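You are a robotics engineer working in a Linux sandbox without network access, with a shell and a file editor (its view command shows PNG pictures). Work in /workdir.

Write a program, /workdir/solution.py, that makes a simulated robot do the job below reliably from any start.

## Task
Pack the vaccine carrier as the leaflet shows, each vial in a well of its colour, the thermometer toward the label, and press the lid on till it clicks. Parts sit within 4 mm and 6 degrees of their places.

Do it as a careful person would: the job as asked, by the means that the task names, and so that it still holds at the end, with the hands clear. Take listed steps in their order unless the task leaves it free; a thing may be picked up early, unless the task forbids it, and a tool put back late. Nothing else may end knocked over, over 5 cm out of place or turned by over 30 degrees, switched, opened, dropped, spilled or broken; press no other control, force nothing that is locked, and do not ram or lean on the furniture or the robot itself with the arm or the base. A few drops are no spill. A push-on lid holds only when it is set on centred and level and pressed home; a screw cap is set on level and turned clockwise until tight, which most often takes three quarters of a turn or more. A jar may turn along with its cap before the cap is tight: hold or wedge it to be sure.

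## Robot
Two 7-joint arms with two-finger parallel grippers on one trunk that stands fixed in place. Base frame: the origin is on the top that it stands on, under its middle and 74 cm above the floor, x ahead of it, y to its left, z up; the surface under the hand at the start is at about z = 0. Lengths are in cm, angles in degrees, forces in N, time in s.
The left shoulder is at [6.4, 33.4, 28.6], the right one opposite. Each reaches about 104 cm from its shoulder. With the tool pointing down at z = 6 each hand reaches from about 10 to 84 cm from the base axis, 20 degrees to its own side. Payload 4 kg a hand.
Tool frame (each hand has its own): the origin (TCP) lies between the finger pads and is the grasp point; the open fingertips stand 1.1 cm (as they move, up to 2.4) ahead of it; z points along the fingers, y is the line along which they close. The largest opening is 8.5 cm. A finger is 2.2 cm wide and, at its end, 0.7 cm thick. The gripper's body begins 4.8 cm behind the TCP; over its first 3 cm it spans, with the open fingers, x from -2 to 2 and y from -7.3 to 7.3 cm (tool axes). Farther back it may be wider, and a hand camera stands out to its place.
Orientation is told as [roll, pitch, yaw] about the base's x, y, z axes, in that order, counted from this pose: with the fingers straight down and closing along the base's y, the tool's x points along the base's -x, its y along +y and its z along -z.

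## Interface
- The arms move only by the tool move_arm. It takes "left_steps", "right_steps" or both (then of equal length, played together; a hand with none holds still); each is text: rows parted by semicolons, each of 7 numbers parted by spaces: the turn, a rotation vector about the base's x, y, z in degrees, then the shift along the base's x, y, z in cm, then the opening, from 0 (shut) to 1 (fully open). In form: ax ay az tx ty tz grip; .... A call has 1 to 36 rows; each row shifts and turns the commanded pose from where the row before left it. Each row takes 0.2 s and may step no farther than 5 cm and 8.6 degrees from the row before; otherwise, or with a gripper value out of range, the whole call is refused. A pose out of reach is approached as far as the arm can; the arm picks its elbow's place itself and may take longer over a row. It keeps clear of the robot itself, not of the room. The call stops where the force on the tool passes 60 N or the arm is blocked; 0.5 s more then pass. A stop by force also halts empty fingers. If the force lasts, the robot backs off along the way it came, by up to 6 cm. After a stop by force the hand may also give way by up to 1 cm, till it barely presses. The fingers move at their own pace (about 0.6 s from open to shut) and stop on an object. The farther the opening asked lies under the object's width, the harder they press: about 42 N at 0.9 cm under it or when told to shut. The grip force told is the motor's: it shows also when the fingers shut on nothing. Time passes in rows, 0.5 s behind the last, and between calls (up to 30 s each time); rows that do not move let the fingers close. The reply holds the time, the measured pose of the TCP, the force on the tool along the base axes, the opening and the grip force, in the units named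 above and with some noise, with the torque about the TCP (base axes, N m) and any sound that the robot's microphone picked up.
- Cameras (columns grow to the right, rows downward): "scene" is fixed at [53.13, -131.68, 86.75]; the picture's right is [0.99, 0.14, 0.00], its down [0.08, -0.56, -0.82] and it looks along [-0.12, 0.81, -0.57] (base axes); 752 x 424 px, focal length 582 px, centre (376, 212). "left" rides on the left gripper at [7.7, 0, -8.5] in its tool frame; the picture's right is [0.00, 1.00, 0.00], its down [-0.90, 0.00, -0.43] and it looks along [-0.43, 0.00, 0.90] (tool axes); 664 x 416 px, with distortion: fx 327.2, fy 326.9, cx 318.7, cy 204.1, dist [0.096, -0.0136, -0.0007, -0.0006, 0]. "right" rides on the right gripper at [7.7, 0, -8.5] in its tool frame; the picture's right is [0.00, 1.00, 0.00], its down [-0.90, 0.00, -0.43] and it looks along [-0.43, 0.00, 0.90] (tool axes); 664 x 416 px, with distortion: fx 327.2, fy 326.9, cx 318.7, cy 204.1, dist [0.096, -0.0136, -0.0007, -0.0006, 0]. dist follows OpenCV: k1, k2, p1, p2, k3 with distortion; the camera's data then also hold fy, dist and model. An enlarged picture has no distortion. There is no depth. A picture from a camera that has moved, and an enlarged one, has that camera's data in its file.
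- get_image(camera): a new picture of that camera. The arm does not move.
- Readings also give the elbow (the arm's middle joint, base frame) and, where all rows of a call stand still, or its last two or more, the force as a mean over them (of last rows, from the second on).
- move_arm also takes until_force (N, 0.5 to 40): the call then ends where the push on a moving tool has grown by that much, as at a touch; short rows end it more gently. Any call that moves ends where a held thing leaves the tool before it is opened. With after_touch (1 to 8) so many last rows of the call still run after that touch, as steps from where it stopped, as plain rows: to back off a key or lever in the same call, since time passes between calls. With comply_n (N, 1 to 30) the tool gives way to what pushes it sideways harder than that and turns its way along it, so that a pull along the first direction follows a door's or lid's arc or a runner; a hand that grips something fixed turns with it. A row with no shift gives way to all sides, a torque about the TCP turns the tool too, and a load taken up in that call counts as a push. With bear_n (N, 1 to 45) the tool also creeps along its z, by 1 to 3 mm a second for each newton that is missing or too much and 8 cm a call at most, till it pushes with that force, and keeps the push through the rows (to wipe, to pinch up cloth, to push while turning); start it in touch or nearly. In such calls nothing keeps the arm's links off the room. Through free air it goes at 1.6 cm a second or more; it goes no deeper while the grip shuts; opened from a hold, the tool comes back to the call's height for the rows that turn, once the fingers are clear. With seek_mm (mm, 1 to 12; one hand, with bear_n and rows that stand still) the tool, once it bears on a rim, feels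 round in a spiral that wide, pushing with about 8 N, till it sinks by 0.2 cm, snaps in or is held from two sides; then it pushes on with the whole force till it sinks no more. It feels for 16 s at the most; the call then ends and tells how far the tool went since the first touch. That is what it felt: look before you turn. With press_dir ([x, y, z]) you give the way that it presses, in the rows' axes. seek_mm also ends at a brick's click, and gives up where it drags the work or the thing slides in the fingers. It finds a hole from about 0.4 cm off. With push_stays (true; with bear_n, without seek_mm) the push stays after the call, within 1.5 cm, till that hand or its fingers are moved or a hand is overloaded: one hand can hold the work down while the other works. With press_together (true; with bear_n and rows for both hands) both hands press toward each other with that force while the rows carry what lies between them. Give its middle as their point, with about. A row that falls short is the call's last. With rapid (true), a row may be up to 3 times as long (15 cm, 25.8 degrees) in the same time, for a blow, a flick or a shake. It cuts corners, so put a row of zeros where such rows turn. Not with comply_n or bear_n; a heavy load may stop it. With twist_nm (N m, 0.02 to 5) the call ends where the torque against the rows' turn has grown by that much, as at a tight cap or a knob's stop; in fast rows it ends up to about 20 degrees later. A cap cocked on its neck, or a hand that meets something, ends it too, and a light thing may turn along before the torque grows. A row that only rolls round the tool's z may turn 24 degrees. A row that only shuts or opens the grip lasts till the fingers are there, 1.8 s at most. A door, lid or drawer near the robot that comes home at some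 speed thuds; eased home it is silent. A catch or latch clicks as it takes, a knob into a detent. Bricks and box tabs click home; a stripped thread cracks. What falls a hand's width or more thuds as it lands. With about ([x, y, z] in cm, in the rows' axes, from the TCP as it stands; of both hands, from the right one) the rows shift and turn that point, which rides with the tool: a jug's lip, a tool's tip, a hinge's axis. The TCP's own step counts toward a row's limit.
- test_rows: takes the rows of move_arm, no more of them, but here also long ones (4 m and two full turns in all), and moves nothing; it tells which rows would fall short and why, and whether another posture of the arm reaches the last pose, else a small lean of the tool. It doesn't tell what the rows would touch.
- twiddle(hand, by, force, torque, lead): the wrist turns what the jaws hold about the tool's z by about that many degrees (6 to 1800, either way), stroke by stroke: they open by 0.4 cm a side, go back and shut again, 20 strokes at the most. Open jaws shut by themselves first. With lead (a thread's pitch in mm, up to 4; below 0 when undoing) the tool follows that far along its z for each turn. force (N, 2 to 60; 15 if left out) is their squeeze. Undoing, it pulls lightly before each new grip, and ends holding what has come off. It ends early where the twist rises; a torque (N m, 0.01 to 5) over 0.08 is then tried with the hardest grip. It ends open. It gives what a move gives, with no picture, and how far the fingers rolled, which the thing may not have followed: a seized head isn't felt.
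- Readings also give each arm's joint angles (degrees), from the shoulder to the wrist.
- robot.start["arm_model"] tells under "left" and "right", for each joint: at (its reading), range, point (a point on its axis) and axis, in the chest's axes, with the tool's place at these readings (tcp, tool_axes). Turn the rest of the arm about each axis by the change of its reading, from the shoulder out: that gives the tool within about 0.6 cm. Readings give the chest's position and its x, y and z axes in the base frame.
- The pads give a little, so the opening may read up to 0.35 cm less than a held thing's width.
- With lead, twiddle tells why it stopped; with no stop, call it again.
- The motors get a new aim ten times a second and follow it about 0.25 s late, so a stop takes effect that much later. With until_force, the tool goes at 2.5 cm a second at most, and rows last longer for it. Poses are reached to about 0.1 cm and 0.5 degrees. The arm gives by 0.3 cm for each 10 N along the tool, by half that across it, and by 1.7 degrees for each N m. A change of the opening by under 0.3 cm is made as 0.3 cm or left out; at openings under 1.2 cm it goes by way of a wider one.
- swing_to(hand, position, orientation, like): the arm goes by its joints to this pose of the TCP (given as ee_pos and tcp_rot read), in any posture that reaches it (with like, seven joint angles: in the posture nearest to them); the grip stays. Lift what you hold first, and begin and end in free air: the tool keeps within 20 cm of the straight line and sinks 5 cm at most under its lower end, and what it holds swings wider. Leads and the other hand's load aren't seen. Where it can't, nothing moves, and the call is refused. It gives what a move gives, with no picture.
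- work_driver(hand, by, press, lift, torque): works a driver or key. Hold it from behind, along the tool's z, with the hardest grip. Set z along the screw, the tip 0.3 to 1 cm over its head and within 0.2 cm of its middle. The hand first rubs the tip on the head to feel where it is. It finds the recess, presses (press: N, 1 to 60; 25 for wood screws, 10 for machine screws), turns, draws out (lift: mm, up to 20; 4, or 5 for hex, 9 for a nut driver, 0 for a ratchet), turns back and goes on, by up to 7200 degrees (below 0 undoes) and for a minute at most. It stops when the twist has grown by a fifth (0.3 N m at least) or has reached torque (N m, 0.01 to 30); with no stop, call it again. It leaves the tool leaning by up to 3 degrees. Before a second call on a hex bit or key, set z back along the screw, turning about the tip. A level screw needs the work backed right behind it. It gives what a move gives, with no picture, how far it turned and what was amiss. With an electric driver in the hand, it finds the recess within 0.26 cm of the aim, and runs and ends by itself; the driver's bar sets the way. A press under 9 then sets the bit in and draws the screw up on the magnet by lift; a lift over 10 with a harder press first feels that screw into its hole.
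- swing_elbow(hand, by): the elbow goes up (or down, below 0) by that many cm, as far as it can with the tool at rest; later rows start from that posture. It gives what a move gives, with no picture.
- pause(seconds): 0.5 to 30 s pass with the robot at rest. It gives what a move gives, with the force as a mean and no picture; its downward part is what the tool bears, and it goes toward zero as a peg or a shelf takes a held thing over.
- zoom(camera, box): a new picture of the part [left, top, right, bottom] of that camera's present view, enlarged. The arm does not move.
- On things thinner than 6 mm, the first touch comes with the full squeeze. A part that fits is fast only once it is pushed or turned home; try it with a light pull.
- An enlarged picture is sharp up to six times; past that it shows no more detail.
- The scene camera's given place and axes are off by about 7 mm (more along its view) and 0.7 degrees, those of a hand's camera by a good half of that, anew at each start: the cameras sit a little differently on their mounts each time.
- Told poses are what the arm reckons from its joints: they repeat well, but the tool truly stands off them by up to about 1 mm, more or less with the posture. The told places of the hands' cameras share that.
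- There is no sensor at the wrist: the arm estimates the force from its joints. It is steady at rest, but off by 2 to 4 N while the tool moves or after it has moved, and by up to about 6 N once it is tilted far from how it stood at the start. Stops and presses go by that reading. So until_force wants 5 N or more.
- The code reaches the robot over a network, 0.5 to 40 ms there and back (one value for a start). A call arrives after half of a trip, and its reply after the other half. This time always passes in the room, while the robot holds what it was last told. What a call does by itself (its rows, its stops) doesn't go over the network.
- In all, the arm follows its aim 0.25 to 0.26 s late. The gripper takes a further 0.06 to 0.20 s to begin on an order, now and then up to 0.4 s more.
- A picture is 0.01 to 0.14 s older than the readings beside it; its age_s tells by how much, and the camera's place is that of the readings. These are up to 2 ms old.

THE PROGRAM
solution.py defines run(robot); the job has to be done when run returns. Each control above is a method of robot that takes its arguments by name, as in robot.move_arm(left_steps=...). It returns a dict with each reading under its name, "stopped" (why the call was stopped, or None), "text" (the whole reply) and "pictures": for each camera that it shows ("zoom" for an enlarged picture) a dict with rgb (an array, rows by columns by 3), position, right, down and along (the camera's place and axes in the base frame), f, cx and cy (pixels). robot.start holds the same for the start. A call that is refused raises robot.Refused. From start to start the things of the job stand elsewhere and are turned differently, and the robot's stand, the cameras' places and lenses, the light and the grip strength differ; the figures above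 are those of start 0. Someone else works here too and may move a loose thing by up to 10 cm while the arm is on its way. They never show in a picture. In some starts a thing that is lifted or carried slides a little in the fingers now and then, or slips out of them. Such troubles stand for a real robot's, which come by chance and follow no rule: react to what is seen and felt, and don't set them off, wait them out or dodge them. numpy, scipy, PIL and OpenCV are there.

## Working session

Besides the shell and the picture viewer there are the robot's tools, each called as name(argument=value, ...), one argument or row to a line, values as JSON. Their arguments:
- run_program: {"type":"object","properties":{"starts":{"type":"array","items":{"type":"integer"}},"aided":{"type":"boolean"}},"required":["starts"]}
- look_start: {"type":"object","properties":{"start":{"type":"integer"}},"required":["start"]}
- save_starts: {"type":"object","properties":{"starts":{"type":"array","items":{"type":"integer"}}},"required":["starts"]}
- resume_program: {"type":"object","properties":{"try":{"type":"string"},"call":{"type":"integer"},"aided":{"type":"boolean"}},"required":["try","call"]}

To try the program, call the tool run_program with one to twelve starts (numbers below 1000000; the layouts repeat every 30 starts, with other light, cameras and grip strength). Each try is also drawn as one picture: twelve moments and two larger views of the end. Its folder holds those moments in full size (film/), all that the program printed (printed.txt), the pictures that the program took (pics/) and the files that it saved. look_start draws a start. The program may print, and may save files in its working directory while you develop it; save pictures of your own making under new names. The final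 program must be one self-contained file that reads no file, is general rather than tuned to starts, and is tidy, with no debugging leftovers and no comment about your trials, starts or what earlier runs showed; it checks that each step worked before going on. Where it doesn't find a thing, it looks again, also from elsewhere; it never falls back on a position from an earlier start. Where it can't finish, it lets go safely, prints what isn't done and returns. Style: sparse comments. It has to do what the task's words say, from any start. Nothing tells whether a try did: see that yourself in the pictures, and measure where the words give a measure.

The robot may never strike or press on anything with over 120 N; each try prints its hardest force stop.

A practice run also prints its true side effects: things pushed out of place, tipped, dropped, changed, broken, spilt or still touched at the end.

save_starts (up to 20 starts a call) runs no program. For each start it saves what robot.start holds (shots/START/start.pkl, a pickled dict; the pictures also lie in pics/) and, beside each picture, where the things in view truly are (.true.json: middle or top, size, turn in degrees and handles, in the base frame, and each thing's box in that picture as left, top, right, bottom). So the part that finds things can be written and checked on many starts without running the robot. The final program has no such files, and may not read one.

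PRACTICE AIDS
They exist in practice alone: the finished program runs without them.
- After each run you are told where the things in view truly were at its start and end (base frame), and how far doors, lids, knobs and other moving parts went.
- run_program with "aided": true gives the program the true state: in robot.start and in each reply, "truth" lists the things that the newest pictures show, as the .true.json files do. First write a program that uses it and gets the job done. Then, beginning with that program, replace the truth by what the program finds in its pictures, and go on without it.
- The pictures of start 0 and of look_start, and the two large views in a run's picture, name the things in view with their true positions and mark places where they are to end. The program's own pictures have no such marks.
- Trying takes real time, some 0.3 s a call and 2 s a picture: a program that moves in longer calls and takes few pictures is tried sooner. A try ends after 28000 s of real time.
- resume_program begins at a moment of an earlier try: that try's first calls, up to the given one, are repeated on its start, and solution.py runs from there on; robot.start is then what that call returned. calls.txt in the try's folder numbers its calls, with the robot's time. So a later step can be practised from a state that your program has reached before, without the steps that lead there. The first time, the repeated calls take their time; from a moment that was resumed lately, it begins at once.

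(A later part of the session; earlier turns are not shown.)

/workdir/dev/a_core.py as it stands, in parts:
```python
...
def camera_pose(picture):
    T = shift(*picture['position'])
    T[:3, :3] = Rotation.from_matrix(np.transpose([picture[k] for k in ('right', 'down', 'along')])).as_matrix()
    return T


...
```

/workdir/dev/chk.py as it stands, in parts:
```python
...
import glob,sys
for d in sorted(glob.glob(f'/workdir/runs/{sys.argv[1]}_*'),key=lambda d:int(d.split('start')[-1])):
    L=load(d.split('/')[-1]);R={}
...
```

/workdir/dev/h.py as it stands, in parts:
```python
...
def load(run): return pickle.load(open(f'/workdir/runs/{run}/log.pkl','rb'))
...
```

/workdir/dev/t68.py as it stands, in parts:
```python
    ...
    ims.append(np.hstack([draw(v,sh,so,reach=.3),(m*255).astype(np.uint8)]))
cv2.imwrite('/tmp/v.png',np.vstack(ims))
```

run_program(
  starts=[142,143,144,145,146,147,148,149,150,151,152,153],
)

```text
start 142: the program ran to its end; ended at 757 s after 455 calls; force stops 0; side effects: none; picture: runs/068_start142/film.png
truly, at the start (base frame, cm): ice pack middle [48.6, 0.5, 4.8], turned -121.0 degrees; ice pack middle [54.6, -21.3, 5.2], turned 40.0 degrees; ice pack middle [67.4, -26.6, 4.8], turned -49.0 degrees; ice pack middle [50.8, -38.3, 4.8], turned -6.0 degrees; vial insert middle [14.1, 1.6, 3.6], turned -50.0 degrees; vaccine vial middle [23.5, -25.5, 2.5], turned 100.0 degrees; vaccine vial middle [58.5, 10.9, 2.5], turned 28.0 degrees; diluent vial middle [9.7, -18.4, 2.5], turned -124.0 degrees; diluent vial middle [23.7, 7.2, 2.5], turned 35.0 degrees; thermometer middle [19.4, 12.2, 3.4], turned -4.0 degrees; foam pad middle [40.9, -29.1, 1.7], turned -102.0 degrees; carrier lid middle [37.3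, 17.8, 4.6], turned 130.0 degrees; vaccine carrier middle [31.5, -11.0, 4.9], turned -45.0 degrees; ice pack rack middle [56.5, -23.6, 1.3], turned -50.0 degrees; leaflet middle [73.6, -11.6, 13.3], turned -51.0 degrees
truly, at the end (base frame, cm): ice pack middle [26.7, -6.1, 6.8], turned -135.0 degrees; ice pack middle [36.2, -6.2, 6.8], turned 135.0 degrees; ice pack middle [36.3, -15.9, 6.8], turned -135.0 degrees; ice pack middle [26.7, -15.7, 6.8], turned 135.0 degrees; vial insert middle [31.6, -10.8, 5.6], turned -45.0 degrees; vaccine vial middle [31.6, -7.0, 4.9], turned -143.0 degrees; vaccine vial middle [27.8, -10.8, 4.9], turned -124.0 degrees; diluent vial middle [35.5, -10.9, 4.9], turned -18.0 degrees; diluent vial middle [31.6, -14.6, 4.9], turned -4.0 degrees; thermometer middle [29.4, -13.0, 5.8], turned 45.0 degrees; foam pad middle [31.5, -10.9, 11.4], turned 135.0 degrees; carrier lid middle [31.5, -11.0, 13.3], turned -45.0 degrees; vaccine carrier middle [31.5, -11.0, 4.9], turned -45.0 degrees; ice pack rack middle [56.5, -23.6, 1.3], turned -50.0 degrees
Setback: the lid slipped out of the fingers.
The carrier is packed and its lid has clicked shut.

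start 143: the program ran to its end; ended at 654 s after 397 calls; force stops 0; side effects: none; picture: runs/068_start143/film.png
truly, at the start (base frame, cm): ice pack middle [49.9, -16.4, 5.2], turned 47.0 degrees; ice pack middle [54.2, -20.5, 5.2], turned 47.0 degrees; ice pack middle [58.6, -24.6, 5.2], turned 47.0 degrees; ice pack middle [61.1, -42.3, 4.8], turned -133.0 degrees; vial insert middle [16.0, 1.9, 3.6], turned -56.0 degrees; vaccine vial middle [38.2, -25.6, 2.5], turned -140.0 degrees; vaccine vial middle [33.7, 7.2, 2.5], turned -145.0 degrees; diluent vial middle [11.3, 12.1, 2.5], turned 109.0 degrees; diluent vial middle [21.6, 15.8, 2.5], turned 124.0 degrees; thermometer middle [21.6, 8.7, 3.4], turned 32.0 degrees; foam pad middle [42.2, -36.5, 1.7], turned 142.0 degrees; carrier lid middle [49.1, 13.9, 4.6], turned 51.0 degrees; ice pack rack middle [56.4, -22.5, 1.3], turned -43.0 degrees; vaccine carrier middle [31.5, -11.0, 4.9], turned -45.0 degrees; leaflet middle [73.6, -11.6, 13.3], turned -51.0 degrees
truly, at the end (base frame, cm): ice pack middle [26.7, -6.2, 6.8], turned 45.0 degrees; ice pack middle [36.3, -15.8, 6.8], turned 45.0 degrees; ice pack middle [26.7, -15.7, 6.8], turned 135.0 degrees; ice pack middle [36.3, -6.1, 6.8], turned -45.0 degrees; vaccine vial middle [31.6, -7.3, 4.9], turned -156.0 degrees; vaccine vial middle [27.6, -11.0, 4.9], turned 167.0 degrees; foam pad middle [31.5, -11.1, 11.4], turned -135.0 degrees; carrier lid middle [31.5, -11.0, 13.3], turned 135.0 degrees; vaccine carrier middle [31.5, -11.0, 4.9], turned -45.0 degrees; ice pack rack middle [56.4, -22.5, 1.3], turned -43.0 degrees
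The carrier is packed and its lid has clicked shut.

start 144: the program ran to its end; ended at 705 s after 410 calls; force stops 0; side effects: none; picture: runs/068_start144/film.png
truly, at the start (base frame, cm): ice pack middle [57.4, 4.3, 4.8], turned 39.0 degrees; ice pack middle [53.4, -26.9, 5.2], turned 46.0 degrees; ice pack middle [57.7, -31.1, 5.2], turned 46.0 degrees; ice pack middle [66.0, -47.2, 4.8], turned 50.0 degrees; vial insert middle [9.1, -10.4, 3.6], turned -65.0 degrees; vaccine vial middle [20.7, -0.1, 2.5], turned -152.0 degrees; vaccine vial middle [13.1, -24.0, 2.5], turned -127.0 degrees; diluent vial middle [45.9, -7.8, 2.5], turned -23.0 degrees; diluent vial middle [18.2, 17.0, 2.5], turned -177.0 degrees; thermometer middle [28.0, 3.9, 3.4], turned -4.0 degrees; foam pad middle [40.4, -36.4, 1.7], turned 177.0 degrees; carrier lid middle [40.2, 12.3, 4.6], turned 48.0 degrees; ice pack rack middle [55.5, -29.0, 1.3], turned -44.0 degrees; vaccine carrier middle [31.5, -18.0, 4.9], turned -45.0 degrees; leaflet middle [73.0, -20.4, 13.3], turned -50.0 degrees
truly, at the end (base frame, cm): ice pack middle [26.7, -22.8, 6.8], turned 135.0 degrees; ice pack middle [36.3, -22.9, 6.8], turned -135.0 degrees; ice pack middle [26.7, -13.2, 6.8], turned -135.0 degrees; ice pack middle [36.3, -13.1, 6.8], turned 135.0 degrees; vial insert middle [31.6, -18.1, 5.6], turned -45.0 degrees; vaccine vial middle [31.5, -14.3, 4.9], turned -56.0 degrees; vaccine vial middle [27.7, -18.1, 4.9], turned 159.0 degrees; diluent vial middle [35.4, -18.1, 4.9], turned 56.0 degrees; diluent vial middle [31.6, -22.0, 4.9], turned -78.0 degrees; thermometer middle [29.4, -20.3, 5.8], turned 45.0 degrees; foam pad middle [31.6, -18.1, 11.4],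 turned 46.0 degrees; carrier lid middle [31.5, -18.0, 13.3], turned 135.0 degrees; vaccine carrier middle [31.5, -18.0, 4.9], turned -45.0 degrees; ice pack rack middle [55.5, -29.0, 1.3], turned -44.0 degrees
The carrier is packed and its lid has clicked shut.

start 145: the program ran to its end; ended at 726 s after 446 calls; force stops 0; side effects: none; picture: runs/068_start145/film.png
truly, at the start (base frame, cm): ice pack middle [49.4, -23.4, 5.2], turned 45.0 degrees; ice pack middle [52.7, -49.8, 4.8], turned 40.0 degrees; ice pack middle [61.7, -54.0, 4.8], turned 76.0 degrees; ice pack middle [62.1, -36.1, 5.2], turned 45.0 degrees; vial insert middle [13.5, -7.7, 3.6], turned -39.0 degrees; vaccine vial middle [17.3, 20.2, 2.5], turned -148.0 degrees; vaccine vial middle [18.2, 0.3, 2.5], turned -25.0 degrees; diluent vial middle [26.3, -2.7, 2.5], turned 31.0 degrees; diluent vial middle [45.5, -9.7, 2.5], turned 117.0 degrees; foam pad middle [42.1, -43.6, 1.7], turned 76.0 degrees; carrier lid middle [37.4, 12.5, 4.6], turned 137.0 degrees; leaflet middle [72.5, -17.8, 13.3], turned -50.0 degrees; vaccine carrier middle [31.5, -18.0, 4.9], turned -45.0 degrees; ice pack rack middle [55.8, -29.7, 1.3], turned -45.0 degrees
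truly, at the end (base frame, cm): ice pack middle [36.3, -22.9, 6.8], turned 45.0 degrees; ice pack middle [26.7, -13.2, 6.8], turned -135.0 degrees; diluent vial middle [35.4, -18.0, 4.9], turned -138.0 degrees; carrier lid middle [31.5, -18.0, 13.3], turned -45.0 degrees; vaccine carrier middle [31.5, -18.0, 4.9], turned -45.0 degrees; ice pack rack middle [55.8, -29.7, 1.3], turned -45.0 degrees
Setback: the ice pack slipped out of the fingers.
The carrier is packed and its lid has clicked shut.

start 146: the program ran to its end; ended at 730 s after 427 calls; force stops 0; side effects: none; picture: runs/068_start146/film.png
truly, at the start (base frame, cm): ice pack middle [53.2, -20.7, 5.2], turned 45.0 degrees; ice pack middle [57.4, -24.9, 5.2], turned 45.0 degrees; ice pack middle [49.0, -45.4, 4.8], turned -151.0 degrees; ice pack middle [65.9, -33.4, 5.2], turned 45.0 degrees; vial insert middle [17.4, -6.2, 3.6], turned -30.0 degrees; vaccine vial middle [48.6, 2.2, 2.5], turned 175.0 degrees; vaccine vial middle [28.3, 0.4, 2.5], turned 156.0 degrees; diluent vial middle [14.4, 7.1, 2.5], turned 144.0 degrees; diluent vial middle [16.7, 17.2, 2.5], turned -76.0 degrees; thermometer middle [25.8, 4.4, 3.4], turned 17.0 degrees; foam pad middle [35.3, -41.3, 1.7], turned -11.0 degrees; carrier lid middle [38.8, 18.1, 4.6], turned 143.0 degrees; vaccine carrier middle [35.0, -14.5, 4.9], turned -45.0 degrees; ice pack rack middle [59.5, -27.0, 1.3], turned -45.0 degrees
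truly, at the end (base frame, cm): ice pack middle [30.2, -19.3, 6.8], turned -45.0 degrees; ice pack middle [30.3, -9.6, 6.8], turned 45.0 degrees; ice pack middle [39.8, -19.3, 6.8], turned -135.0 degrees; ice pack middle [39.8, -9.7, 6.8], turned -45.0 degrees; vaccine vial middle [34.8, -10.7, 4.9], turned -50.0 degrees; vaccine vial middle [31.1, -14.5, 4.9], turned 33.0 degrees; thermometer middle [32.7, -16.8, 5.8], turned -135.0 degrees; foam pad middle [35.1, -14.5, 11.4], turned 45.0 degrees; carrier lid middle [35.0, -14.5, 13.3], turned -45.0 degrees; vaccine carrier middle [35.0, -14.5, 4.9], turned -45.0 degrees; ice pack rack middle [59.5, -27.0, 1.3], turned -45.0 degrees
Setback: the foam pad is not where it was.
The carrier is packed and its lid has clicked shut.

start 147: the program ran to its end; ended at 637 s after 389 calls; force stops 0; side effects: none; picture: runs/068_start147/film.png
truly, at the start (base frame, cm): ice pack middle [17.3, -16.4, 4.8], turned 92.0 degrees; ice pack middle [43.0, -63.9, 4.8], turned 6.0 degrees; ice pack middle [43.0, -47.8, 5.2], turned 2.0 degrees; ice pack middle [43.3, -53.7, 5.2], turned 2.0 degrees; vial insert middle [21.7, -1.7, 3.6], turned -90.0 degrees; vaccine vial middle [50.5, 1.6, 2.5], turned 73.0 degrees; vaccine vial middle [27.2, 17.2, 2.5], turned -139.0 degrees; diluent vial middle [44.8, -4.0, 2.5], turned -143.0 degrees; diluent vial middle [53.6, 15.7, 2.5], turned 159.0 degrees; thermometer middle [48.7, 8.4, 3.4], turned -23.0 degrees; foam pad middle [24.6, -52.9, 1.7], turned -70.0 degrees; carrier lid middle [62.0, -13.3, 4.6], turned 178.0 degrees; leaflet middle [63.7, -51.5, 13.3], turned -97.0 degrees; ice pack rack middle [42.9, -44.8, 1.3], turned -88.0 degrees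; vaccine carrier middle [34.5, -20.0, 4.9], turned -90.0 degrees
truly, at the end (base frame, cm): vaccine vial middle [37.3, -17.3, 4.9], turned -147.0 degrees; diluent vial middle [31.9, -22.8, 4.9], turned -123.0 degrees; diluent vial middle [37.4, -22.8, 4.9], turned 39.0 degrees; thermometer middle [31.6, -20.0, 5.8], turned 1.0 degrees; carrier lid middle [34.5, -20.0, 13.3], turned -90.0 degrees; vaccine carrier middle [34.5, -20.0, 4.9], turned -90.0 degrees; ice pack rack middle [42.9, -44.8, 1.3], turned -88.0 degrees
The carrier is packed and its lid has clicked shut.

start 148: the program ran to its end; ended at 890 s after 479 calls; force stops 0; side effects: none; picture: runs/068_start148/film.png
truly, at the start (base frame, cm): ice pack middle [50.0, -24.6, 5.2], turned 47.0 degrees; ice pack middle [54.5, -28.7, 5.2], turned 47.0 degrees; ice pack middle [58.9, -32.7, 5.2], turned 47.0 degrees; ice pack middle [63.3, -36.8, 5.2], turned 47.0 degrees; vial insert middle [14.3, -7.0, 3.6], turned -74.0 degrees; vaccine vial middle [30.6, 0.6, 2.5], turned -104.0 degrees; vaccine vial middle [53.2, 0.1, 2.5], turned 69.0 degrees; diluent vial middle [47.4, -8.9, 2.5], turned 122.0 degrees; diluent vial middle [39.6, -5.8, 2.5], turned 20.0 degrees; thermometer middle [17.3, 8.5, 3.4], turned 32.0 degrees; foam pad middle [47.9, -43.3, 1.7], turned 70.0 degrees; carrier lid middle [41.7, 12.9, 4.6], turned -40.0 degrees; ice pack rack middle [56.7, -30.7, 1.3], turned -43.0 degrees; vaccine carrier middle [31.5, -18.0, 4.9], turned -45.0 degrees
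truly, at the end (base frame, cm): vial insert middle [31.5, -17.9, 5.6], turned -45.0 degrees; vaccine vial middle [31.4, -14.0, 4.9], turned 16.0 degrees; diluent vial middle [35.3, -17.9, 4.9], turned 143.0 degrees; thermometer middle [29.3, -20.1, 5.8], turned -134.0 degrees; carrier lid middle [31.5, -18.0, 13.3], turned 135.0 degrees; vaccine carrier middle [31.5, -18.0, 4.9], turned -45.0 degrees; ice pack rack middle [56.7, -30.7, 1.3], turned -43.0 degrees
Setback: the foam pad slipped out of the fingers.
The carrier is packed and its lid has clicked shut.

start 149: the program ran to its end; ended at 706 s after 406 calls; force stops 0; side effects: none; picture: runs/068_start149/film.png
truly, at the start (base frame, cm): ice pack middle [53.9, -18.6, 5.2], turned 40.0 degrees; ice pack middle [53.7, -26.8, 5.1], turned -137.0 degrees; ice pack middle [63.8, -50.4, 4.8], turned 8.0 degrees; ice pack middle [65.5, -32.4, 5.2], turned 40.0 degrees; vial insert middle [15.3, -8.3, 3.6], turned -38.0 degrees; vaccine vial middle [11.6, 15.7, 2.5], turned 30.0 degrees; diluent vial middle [14.8, 7.0, 2.5], turned -71.0 degrees; diluent vial middle [55.1, 0.9, 2.5], turned -3.0 degrees; thermometer middle [31.0, 4.5, 3.4], turned 23.0 degrees; foam pad middle [49.3, -45.6, 1.7], turned 16.0 degrees; carrier lid middle [44.9, 12.4, 4.6], turned -45.0 degrees; vaccine carrier middle [35.0, -14.5, 4.9], turned -45.0 degrees; leaflet middle [77.1, -15.1, 13.3], turned -51.0 degrees; ice pack rack middle [59.7, -25.5, 1.3], turned -50.0 degrees
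truly, at the end (base frame, cm): ice pack middle [39.9, -19.2, 6.8], turned 45.0 degrees; ice pack middle [30.2, -9.6, 6.8], turned 45.0 degrees; ice pack middle [39.8, -9.6, 6.8], turned -45.0 degrees; diluent vial middle [38.8, -14.2, 4.9], turned 30.0 degrees; carrier lid middle [35.0, -14.5, 13.3], turned 135.0 degrees; vaccine carrier middle [35.0, -14.5, 4.9], turned -45.0 degrees; ice pack rack middle [59.7, -25.5, 1.3], turned -50.0 degrees
The carrier is packed and its lid has clicked shut.

start 150: the program ran to its end; ended at 841 s after 509 calls; force stops 0; side effects: none; picture: runs/068_start150/film.png
truly, at the start (base frame, cm): ice pack middle [48.8, -23.4, 5.2], turned 51.0 degrees; ice pack middle [53.4, -27.2, 5.2], turned 51.0 degrees; ice pack middle [58.0, -57.1, 4.8], turned -44.0 degrees; ice pack middle [46.6, -50.0, 4.8], turned -49.0 degrees; vial insert middle [13.1, -7.0, 3.6], turned -28.0 degrees; vaccine vial middle [9.2, 2.5, 2.5], turned 22.0 degrees; vaccine vial middle [16.9, 14.0, 2.5], turned 66.0 degrees; diluent vial middle [13.7, -27.5, 2.5], turned -5.0 degrees; diluent vial middle [22.4, 1.5, 2.5], turned 18.0 degrees; thermometer middle [10.7, 9.1, 3.4], turned -14.0 degrees; foam pad middle [24.0, -42.3, 1.7], turned -159.0 degrees; carrier lid middle [43.5, 7.6, 4.6], turned -142.0 degrees; leaflet middle [73.3, -18.6, 13.3], turned -53.0 degrees; vaccine carrier middle [31.5, -18.0, 4.9], turned -45.0 degrees; ice pack rack middle [55.7, -29.1, 1.3], turned -39.0 degrees
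truly, at the end (base frame, cm): ice pack middle [36.3, -13.2, 6.8], turned -45.0 degrees; ice pack middle [36.3, -22.9, 6.8], turned -135.0 degrees; carrier lid middle [31.5, -18.0, 13.3], turned -45.0 degrees; vaccine carrier middle [31.5, -18.0, 4.9], turned -45.0 degrees; ice pack rack middle [55.7, -29.1, 1.3], turned -39.0 degrees
Setback: the ice pack is not where it was.
Setback: the foam pad does not sit in its place.
The carrier is packed and its lid has clicked shut.

start 151: the program ran to its end; ended at 696 s after 407 calls; force stops 0; side effects: none; picture: runs/068_start151/film.png
truly, at the start (base frame, cm): ice pack middle [49.1, -25.0, 5.2], turned 53.0 degrees; ice pack middle [53.8, -28.7, 5.2], turned 53.0 degrees; ice pack middle [58.6, -32.3, 5.2], turned 53.0 degrees; ice pack middle [62.2, -51.4, 4.8], turned 76.0 degrees; vial insert middle [9.3, -13.3, 3.6], turned -48.0 degrees; vaccine vial middle [42.4, -8.2, 2.5], turned -18.0 degrees; vaccine vial middle [22.6, 10.0, 2.5], turned -154.0 degrees; diluent vial middle [19.4, -5.4, 2.5], turned -148.0 degrees; diluent vial middle [26.8, 6.0, 2.5], turned 72.0 degrees; thermometer middle [11.1, -0.9, 3.4], turned 9.0 degrees; foam pad middle [30.7, -45.7, 1.7], turned -23.0 degrees; carrier lid middle [38.0, 16.0, 4.6], turned 47.0 degrees; ice pack rack middle [56.2, -30.5, 1.3], turned -37.0 degrees; vaccine carrier middle [31.5, -18.0, 4.9], turned -45.0 degrees
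truly, at the end (base frame, cm): ice pack middle [36.3, -13.2, 6.8], turned -45.0 degrees; ice pack middle [26.6, -22.8, 6.8], turned 135.0 degrees; ice pack middle [26.7, -13.2, 6.8], turned -135.0 degrees; ice pack middle [36.4, -22.9, 6.8], turned 45.0 degrees; vaccine vial middle [27.7, -18.0, 4.9], turned -62.0 degrees; foam pad middle [31.5, -18.1, 11.4], turned -135.0 degrees; carrier lid middle [31.5, -18.0, 13.3], turned 135.0 degrees; vaccine carrier middle [31.5, -18.0, 4.9], turned -45.0 degrees; ice pack rack middle [56.2, -30.5, 1.3], turned -37.0 degrees
Setback: the foam pad does not sit in its place.
The carrier is packed and its lid has clicked shut.

start 152: the program ran to its end; ended at 877 s after 519 calls; force stops 0; side effects: none; picture: runs/068_start152/film.png
truly, at the start (base frame, cm): ice pack middle [61.6, -37.8, 5.2], turned 46.0 degrees; ice pack middle [54.4, -28.0, 5.2], turned 45.0 degrees; ice pack middle [58.7, -32.3, 5.2], turned 45.0 degrees; ice pack middle [31.9, -44.3, 4.8], turned -163.0 degrees; vial insert middle [13.9, -10.8, 3.6], turned -40.0 degrees; vaccine vial middle [24.2, 17.0, 2.5], turned -49.0 degrees; vaccine vial middle [20.3, 14.7, 2.5], turned -142.0 degrees; diluent vial middle [44.0, -8.2, 2.5], turned -158.0 degrees; diluent vial middle [20.7, -1.6, 2.5], turned -103.0 degrees; thermometer middle [11.4, 4.9, 3.4], turned -19.0 degrees; foam pad middle [42.0, -34.3, 1.7], turned -40.0 degrees; carrier lid middle [40.1, 10.4, 4.6], turned -58.0 degrees; vaccine carrier middle [31.5, -18.0, 4.9], turned -45.0 degrees; leaflet middle [73.2, -19.8, 13.3], turned -49.0 degrees; ice pack rack middle [56.5, -30.2, 1.3], turned -45.0 degrees
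truly, at the end (base frame, cm): ice pack middle [36.3, -22.9, 6.8], turned 45.0 degrees; ice pack middle [26.7, -13.1, 6.8], turned -135.0 degrees; ice pack middle [36.3, -13.2, 6.8], turned -45.0 degrees; ice pack middle [26.7, -22.8, 6.8], turned 135.0 degrees; diluent vial middle [35.4, -18.2, 4.9], turned -68.0 degrees; foam pad middle [31.3, -17.8, 11.4], turned -135.0 degrees; carrier lid middle [31.5, -18.0, 13.3], turned 135.0 degrees; vaccine carrier middle [31.5, -18.0, 4.9], turned -45.0 degrees; ice pack rack middle [56.5, -30.1, 1.3], turned -45.0 degrees
Setback: the foam pad is not where it was.
Setback: the diluent vial does not go into its place.
The carrier is packed and its lid has clicked shut.

start 153: the program ran to its end; ended at 752 s after 424 calls; force stops 0; side effects: none; picture: runs/068_start153/film.png
truly, at the start (base frame, cm): ice pack middle [67.8, -39.0, 4.8], turned -148.0 degrees; ice pack middle [53.1, -41.0, 4.8], turned -54.0 degrees; ice pack middle [57.8, -25.3, 5.2], turned 52.0 degrees; ice pack middle [62.5, -29.0, 5.2], turned 52.0 degrees; vial insert middle [14.5, 2.6, 3.6], turned -22.0 degrees; vaccine vial middle [9.8, 11.6, 2.5], turned 162.0 degrees; vaccine vial middle [4.2, 22.2, 2.5], turned -133.0 degrees; diluent vial middle [32.7, 23.7, 2.5], turned -35.0 degrees; diluent vial middle [25.5, 20.4, 2.5], turned 32.0 degrees; thermometer middle [19.7, 11.2, 3.4], turned 41.0 degrees; foam pad middle [23.8, -33.3, 1.7], turned 45.0 degrees; carrier lid middle [44.1, 13.3, 4.6], turned -53.0 degrees; ice pack rack middle [55.4, -23.4, 1.3], turned -38.0 degrees; vaccine carrier middle [31.5, -11.0, 4.9], turned -45.0 degrees; leaflet middle [71.5, -11.8, 13.3], turned -50.0 degrees
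truly, at the end (base frame, cm): ice pack middle [26.7, -6.0, 6.8], turned -135.0 degrees; ice pack middle [36.3, -6.1, 6.8], turned -45.0 degrees; ice pack middle [36.3, -15.7, 6.8], turned -135.0 degrees; ice pack middle [26.7, -15.8, 6.8], turned 135.0 degrees; vial insert middle [31.6, -11.1, 5.6], turned -45.0 degrees; diluent vial middle [35.4, -11.1, 4.9], turned 16.0 degrees; foam pad middle [31.4, -10.9, 11.4], turned 135.0 degrees; carrier lid middle [31.5, -11.0, 13.3], turned 135.0 degrees; vaccine carrier middle [31.5, -11.0, 4.9], turned -45.0 degrees; ice pack rack middle [55.4, -23.4, 1.3], turned -38.0 degrees
The carrier is packed and its lid has clicked shut.
```

```bash
cd /workdir/dev; ls ../runs/068_start142 ../runs/068_start142/film; cat ../runs/068_start142/pics/014_right.json 2>/dev/null | head -c 600; echo; tail -n 12 ../runs/068_start142/calls.txt | cut -c1-150
cat > ver.py <<'E'
# ver.py NNN: per run, rectified (base x up, y left) last look before the foam, and the foam
import sys,glob,json,cv2,numpy as np
def cam(f):
    j=json.load(open(f));return j,np.array(j['position']),np.array([j[k] for k in('right','down','along')])
def rect(f,c,z,half=12,n=200):
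    j,p,R=cam(f);im=cv2.imread(f[:-4]+'png');t=np.linspace(half,-half,n);X,Y=np.meshgrid(c[0]+t,c[1]+t,indexing='ij')
    P=(np.stack([X,Y,X*0+z],-1).reshape(-1,3)-p)@R.T
    K=np.array([[j['f'],0,j['cx']],[0,j.get('fy',j['f']),j['cy']],[0,0,1.]])
    uv=cv2.projectPoints(P,np.zeros(3),np.zeros(3),K,np.array(j['dist'],float))[0].reshape(n,n,2).astype(np.float32)
    return cv2.remap(im,uv,None,cv2.INTER_LINEAR)
tiles=[]
for d in sorted(glob.glob(f'/workdir/runs/{sys.argv[1]}_*'),key=lambda d:int(d.split('start')[-1])):
    F=sorted((f for f in glob.glob(d+'/pics/*.json') if 'scene' not in f and 'true' not in f),key=lambda f:int(f.split('/')[-1].split('_')[0]))
    top=[]
    for f in F:
        j,p,R=cam(f)
        if R[2,2]<-.995 and abs(p[2]-36)<.6: top.append((f,p+27*R[2]))
    c=top[-1][1];top=[f for f,q in top if np.linalg.norm(q-c)<3]
    def green(f):
        a=rect(f,c,7,6).astype(float)+5;return ((a[...,1]>1.3*a[...,2])&(a[...,1]>1.15*a[...,0])).mean()
    before=[f for f in top if green(f)>.01][-1]
    a,b=rect(before,c,7),rect(top[-1],c,11,14);t=np.hstack([a,b]);t=(255*(t/255.)**.75).astype(np.uint8)
    cv2.putText(t,d.split('start')[-1],(3,16),0,.55,(0,0,255),2);tiles.append(t)
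while len(tiles)%3: tiles.append(tiles[0]*0)
cv2.imwrite('/tmp/v.png',np.vstack([np.hstack(tiles[k:k+3]) for k in range(0,len(tiles),3)]))
E
python3 ver.py 068
```

```text
../runs/068_start142:
calls.txt
film
film.png
pics
printed.txt
solution.py

../runs/068_start142/film:
00_0s.png
01_25s.png
02_54s.png
03_109s.png
04_144s.png
05_181s.png
06_225s.png
07_286s.png
08_357s.png
09_504s.png
10_629s.png
11_757s.png
{"position": [41.4, -16.73, 50.11], "right": [0.4182, -0.9083, 0.0063], "down": [-0.8753, -0.4011, 0.2702], "along": [-0.2429, -0.1186, -0.9628], "f": 327.2, "cx": 318.7, "cy": 204.1, "fy": 326.9, "dist": [0.096, -0.0136, -0.0007, -0.0006, 0], "model": "radial", "age_s": 0.029}
444 741.2 s move_arm
445 741.9 s move_arm
446 742.6 s move_arm
447 743.3 s move_arm
448 743.3 s get_image
449 744.1 s move_arm
450 749.1 s move_arm
451 752.6 s move_arm
452 753.7 s move_arm
453 754.8 s move_arm
454 755.9 s move_arm
455 757.0 s move_arm
```

View /tmp/v.png

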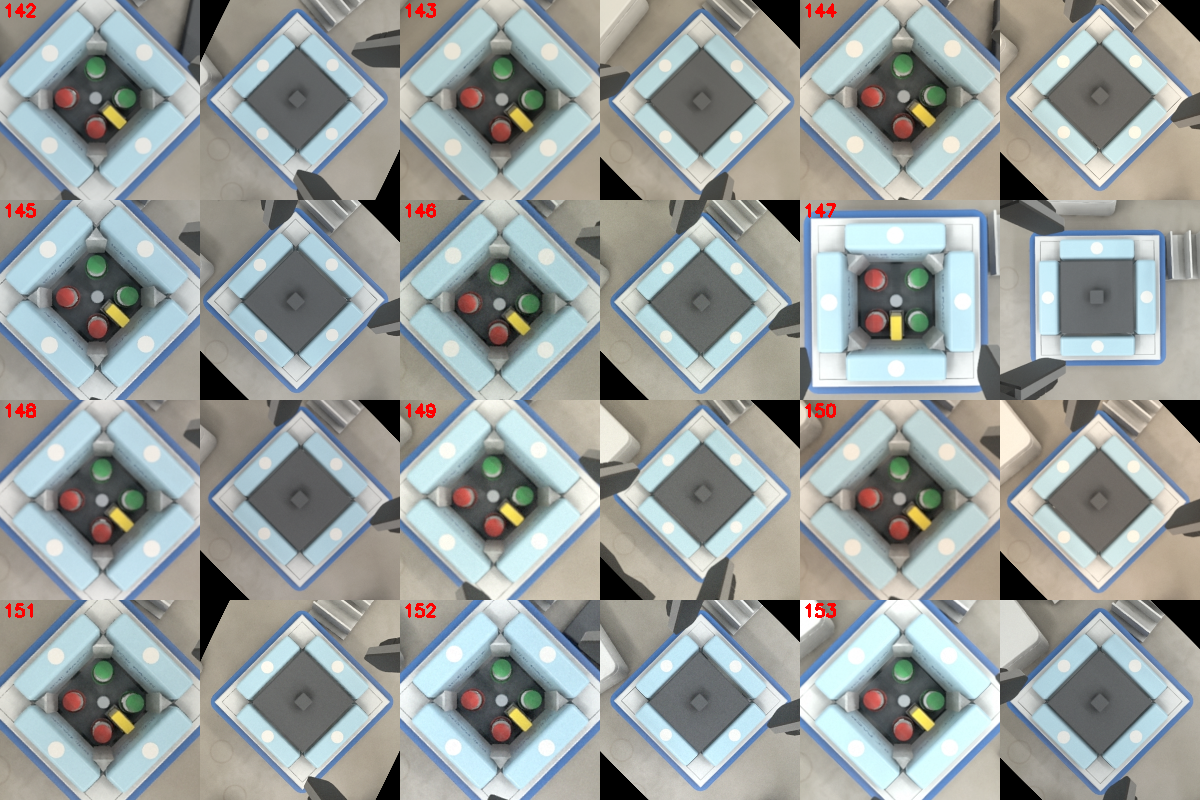

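```bash
cd /workdir/dev; cat > t71.py <<'E'
import sys,glob,cv2,numpy as np,json
d='/workdir/runs/'+sys.argv[1]
F=sorted((f for f in glob.glob(d+'/pics/*.png') if 'scene' not in f),key=lambda f:int(f.split('/')[-1].split('_')[0]))
if len(sys.argv)<3:
    print(' '.join(f"{i}:{f.split('/')[-1][:3]}z{json.load(open(f[:-3]+'json'))['position'][2]:.0f}" for i,f in enumerate(F)));sys.exit()
ims=[]
for i in map(int,sys.argv[2:]):
    im=cv2.imread(F[i]);im=cv2.resize((255*(im/255.)**.7).astype(np.uint8),None,fx=.6,fy=.6,interpolation=cv2.INTER_AREA);cv2.putText(im,str(i),(4,18),0,.6,(0,0,255),2);ims.append(im)
while len(ims)%3: ims.append(ims[0]*0)
cv2.imwrite('/tmp/v.png',np.vstack([np.hstack(ims[k:k+3]) for k in range(0,len(ims),3)]))
E
python3 t71.py 068_start150 | tr ' ' '\n' | tail -50 | tr '\n' ' '; echo; python3 t71.py 068_start151 | tr ' ' '\n' | tail -40| tr '\n' ' '; echo;  python3 t71.py 068_start152 | tr ' ' '\n' | tail -70| tr '\n' ' '
```

```text
62:317z11 63:322z24 64:333z36 65:341z26 66:343z12 67:352z7 68:364z34 69:366z20 70:375z16 71:379z29 72:389z36 73:394z31 74:396z18 75:402z15 76:409z27 77:419z36 78:424z27 79:427z11 80:433z7 81:437z25 82:447z36 83:449z38 84:451z38 85:453z38 86:456z38 87:460z50 88:462z51 89:464z57 90:466z59 91:468z57 92:470z54 93:472z49 94:474z36 95:476z38 96:478z38 97:481z38 98:483z38 99:488z34 100:490z28 101:496z25 102:501z33 103:512z36 104:515z38 105:517z38 106:519z38 107:521z38 108:526z32 109:529z22 110:538z17 111:545z32 
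50:270z30 51:272z15 52:278z11 53:283z24 54:292z36 55:298z35 56:300z20 57:308z16 58:313z29 59:324z36 60:329z31 61:331z18 62:338z15 63:343z27 64:353z36 65:359z34 66:361z18 67:368z15 68:374z32 69:384z36 70:387z38 71:389z38 72:391z38 73:394z38 74:398z50 75:400z51 76:402z57 77:404z59 78:406z57 79:408z54 80:410z49 81:412z36 82:415z38 83:417z38 84:419z38 85:421z38 86:426z33 87:429z22 88:434z17 89:441z32 
34:165z59 35:167z57 36:170z54 37:172z49 38:174z36 39:180z31 40:182z21 41:188z17 42:193z30 43:204z36 44:209z31 45:212z18 46:219z15 47:225z28 48:236z36 49:242z35 50:244z20 51:251z16 52:257z29 53:267z36 54:273z35 55:275z20 56:282z16 57:287z29 58:294z29 59:302z29 60:311z30 61:320z30 62:328z30 63:348z50 64:350z51 65:352z57 66:354z59 67:356z57 68:358z54 69:360z49 70:362z36 71:368z35 72:370z21 73:377z16 74:386z29 75:396z36 76:402z29 77:404z15 78:409z11 79:416z24 80:426z36 81:431z34 82:433z20 83:442z16 84:450z29 85:460z36 86:465z31 87:467z18 88:477z15 89:484z28 90:494z36 91:499z34 92:502z18 93:509z15 94:516z32 95:526z36 96:529z38 97:532z38 98:534z38 99:536z38 100:541z33 101:543z22 102:552z17 103:557z32 
```

```bash
cd /workdir/dev; python3 t71.py 068_start150 80 81 82 83 84 94 100 101 103; cp /tmp/v.png /tmp/a.png;  python3 t71.py 068_start151 68 69 70 71 72 73; cp /tmp/v.png /tmp/b.png; python3 t71.py 068_start152 56 57 58 62 70 74; python3 -c "
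import cv2,numpy as np
cv2.imwrite('/tmp/v.png',np.vstack([cv2.imread(f'/tmp/{n}.png') for n in 'abv']))"
```

```text
(no output)
```

View /tmp/v.png

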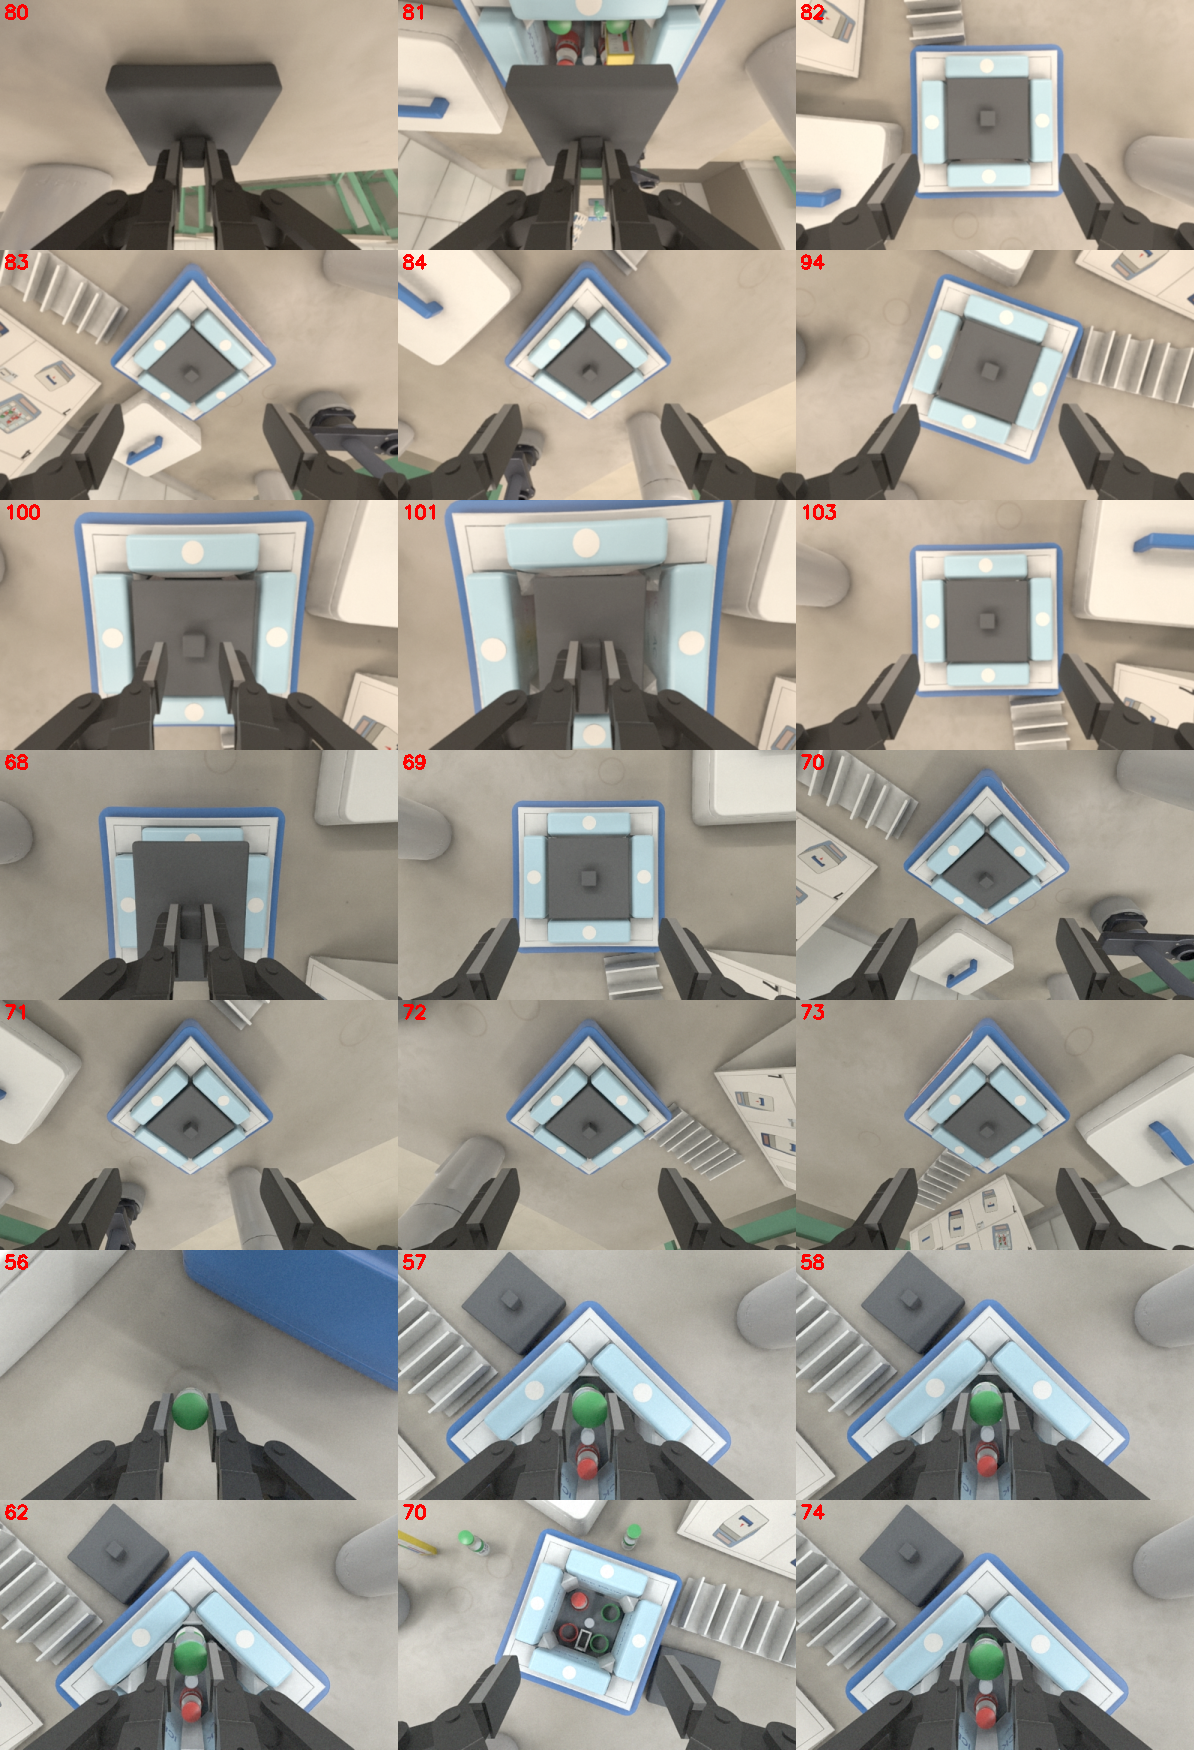

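```bash
cd /workdir/dev; cp ../solution.py final_068.py; mkdir -p bak7; cp a_core.py b_vision.py c_things.py d_table.py e_plan.py f_job.py bak7/; python3 build.py
```

```text
1933 lines
```

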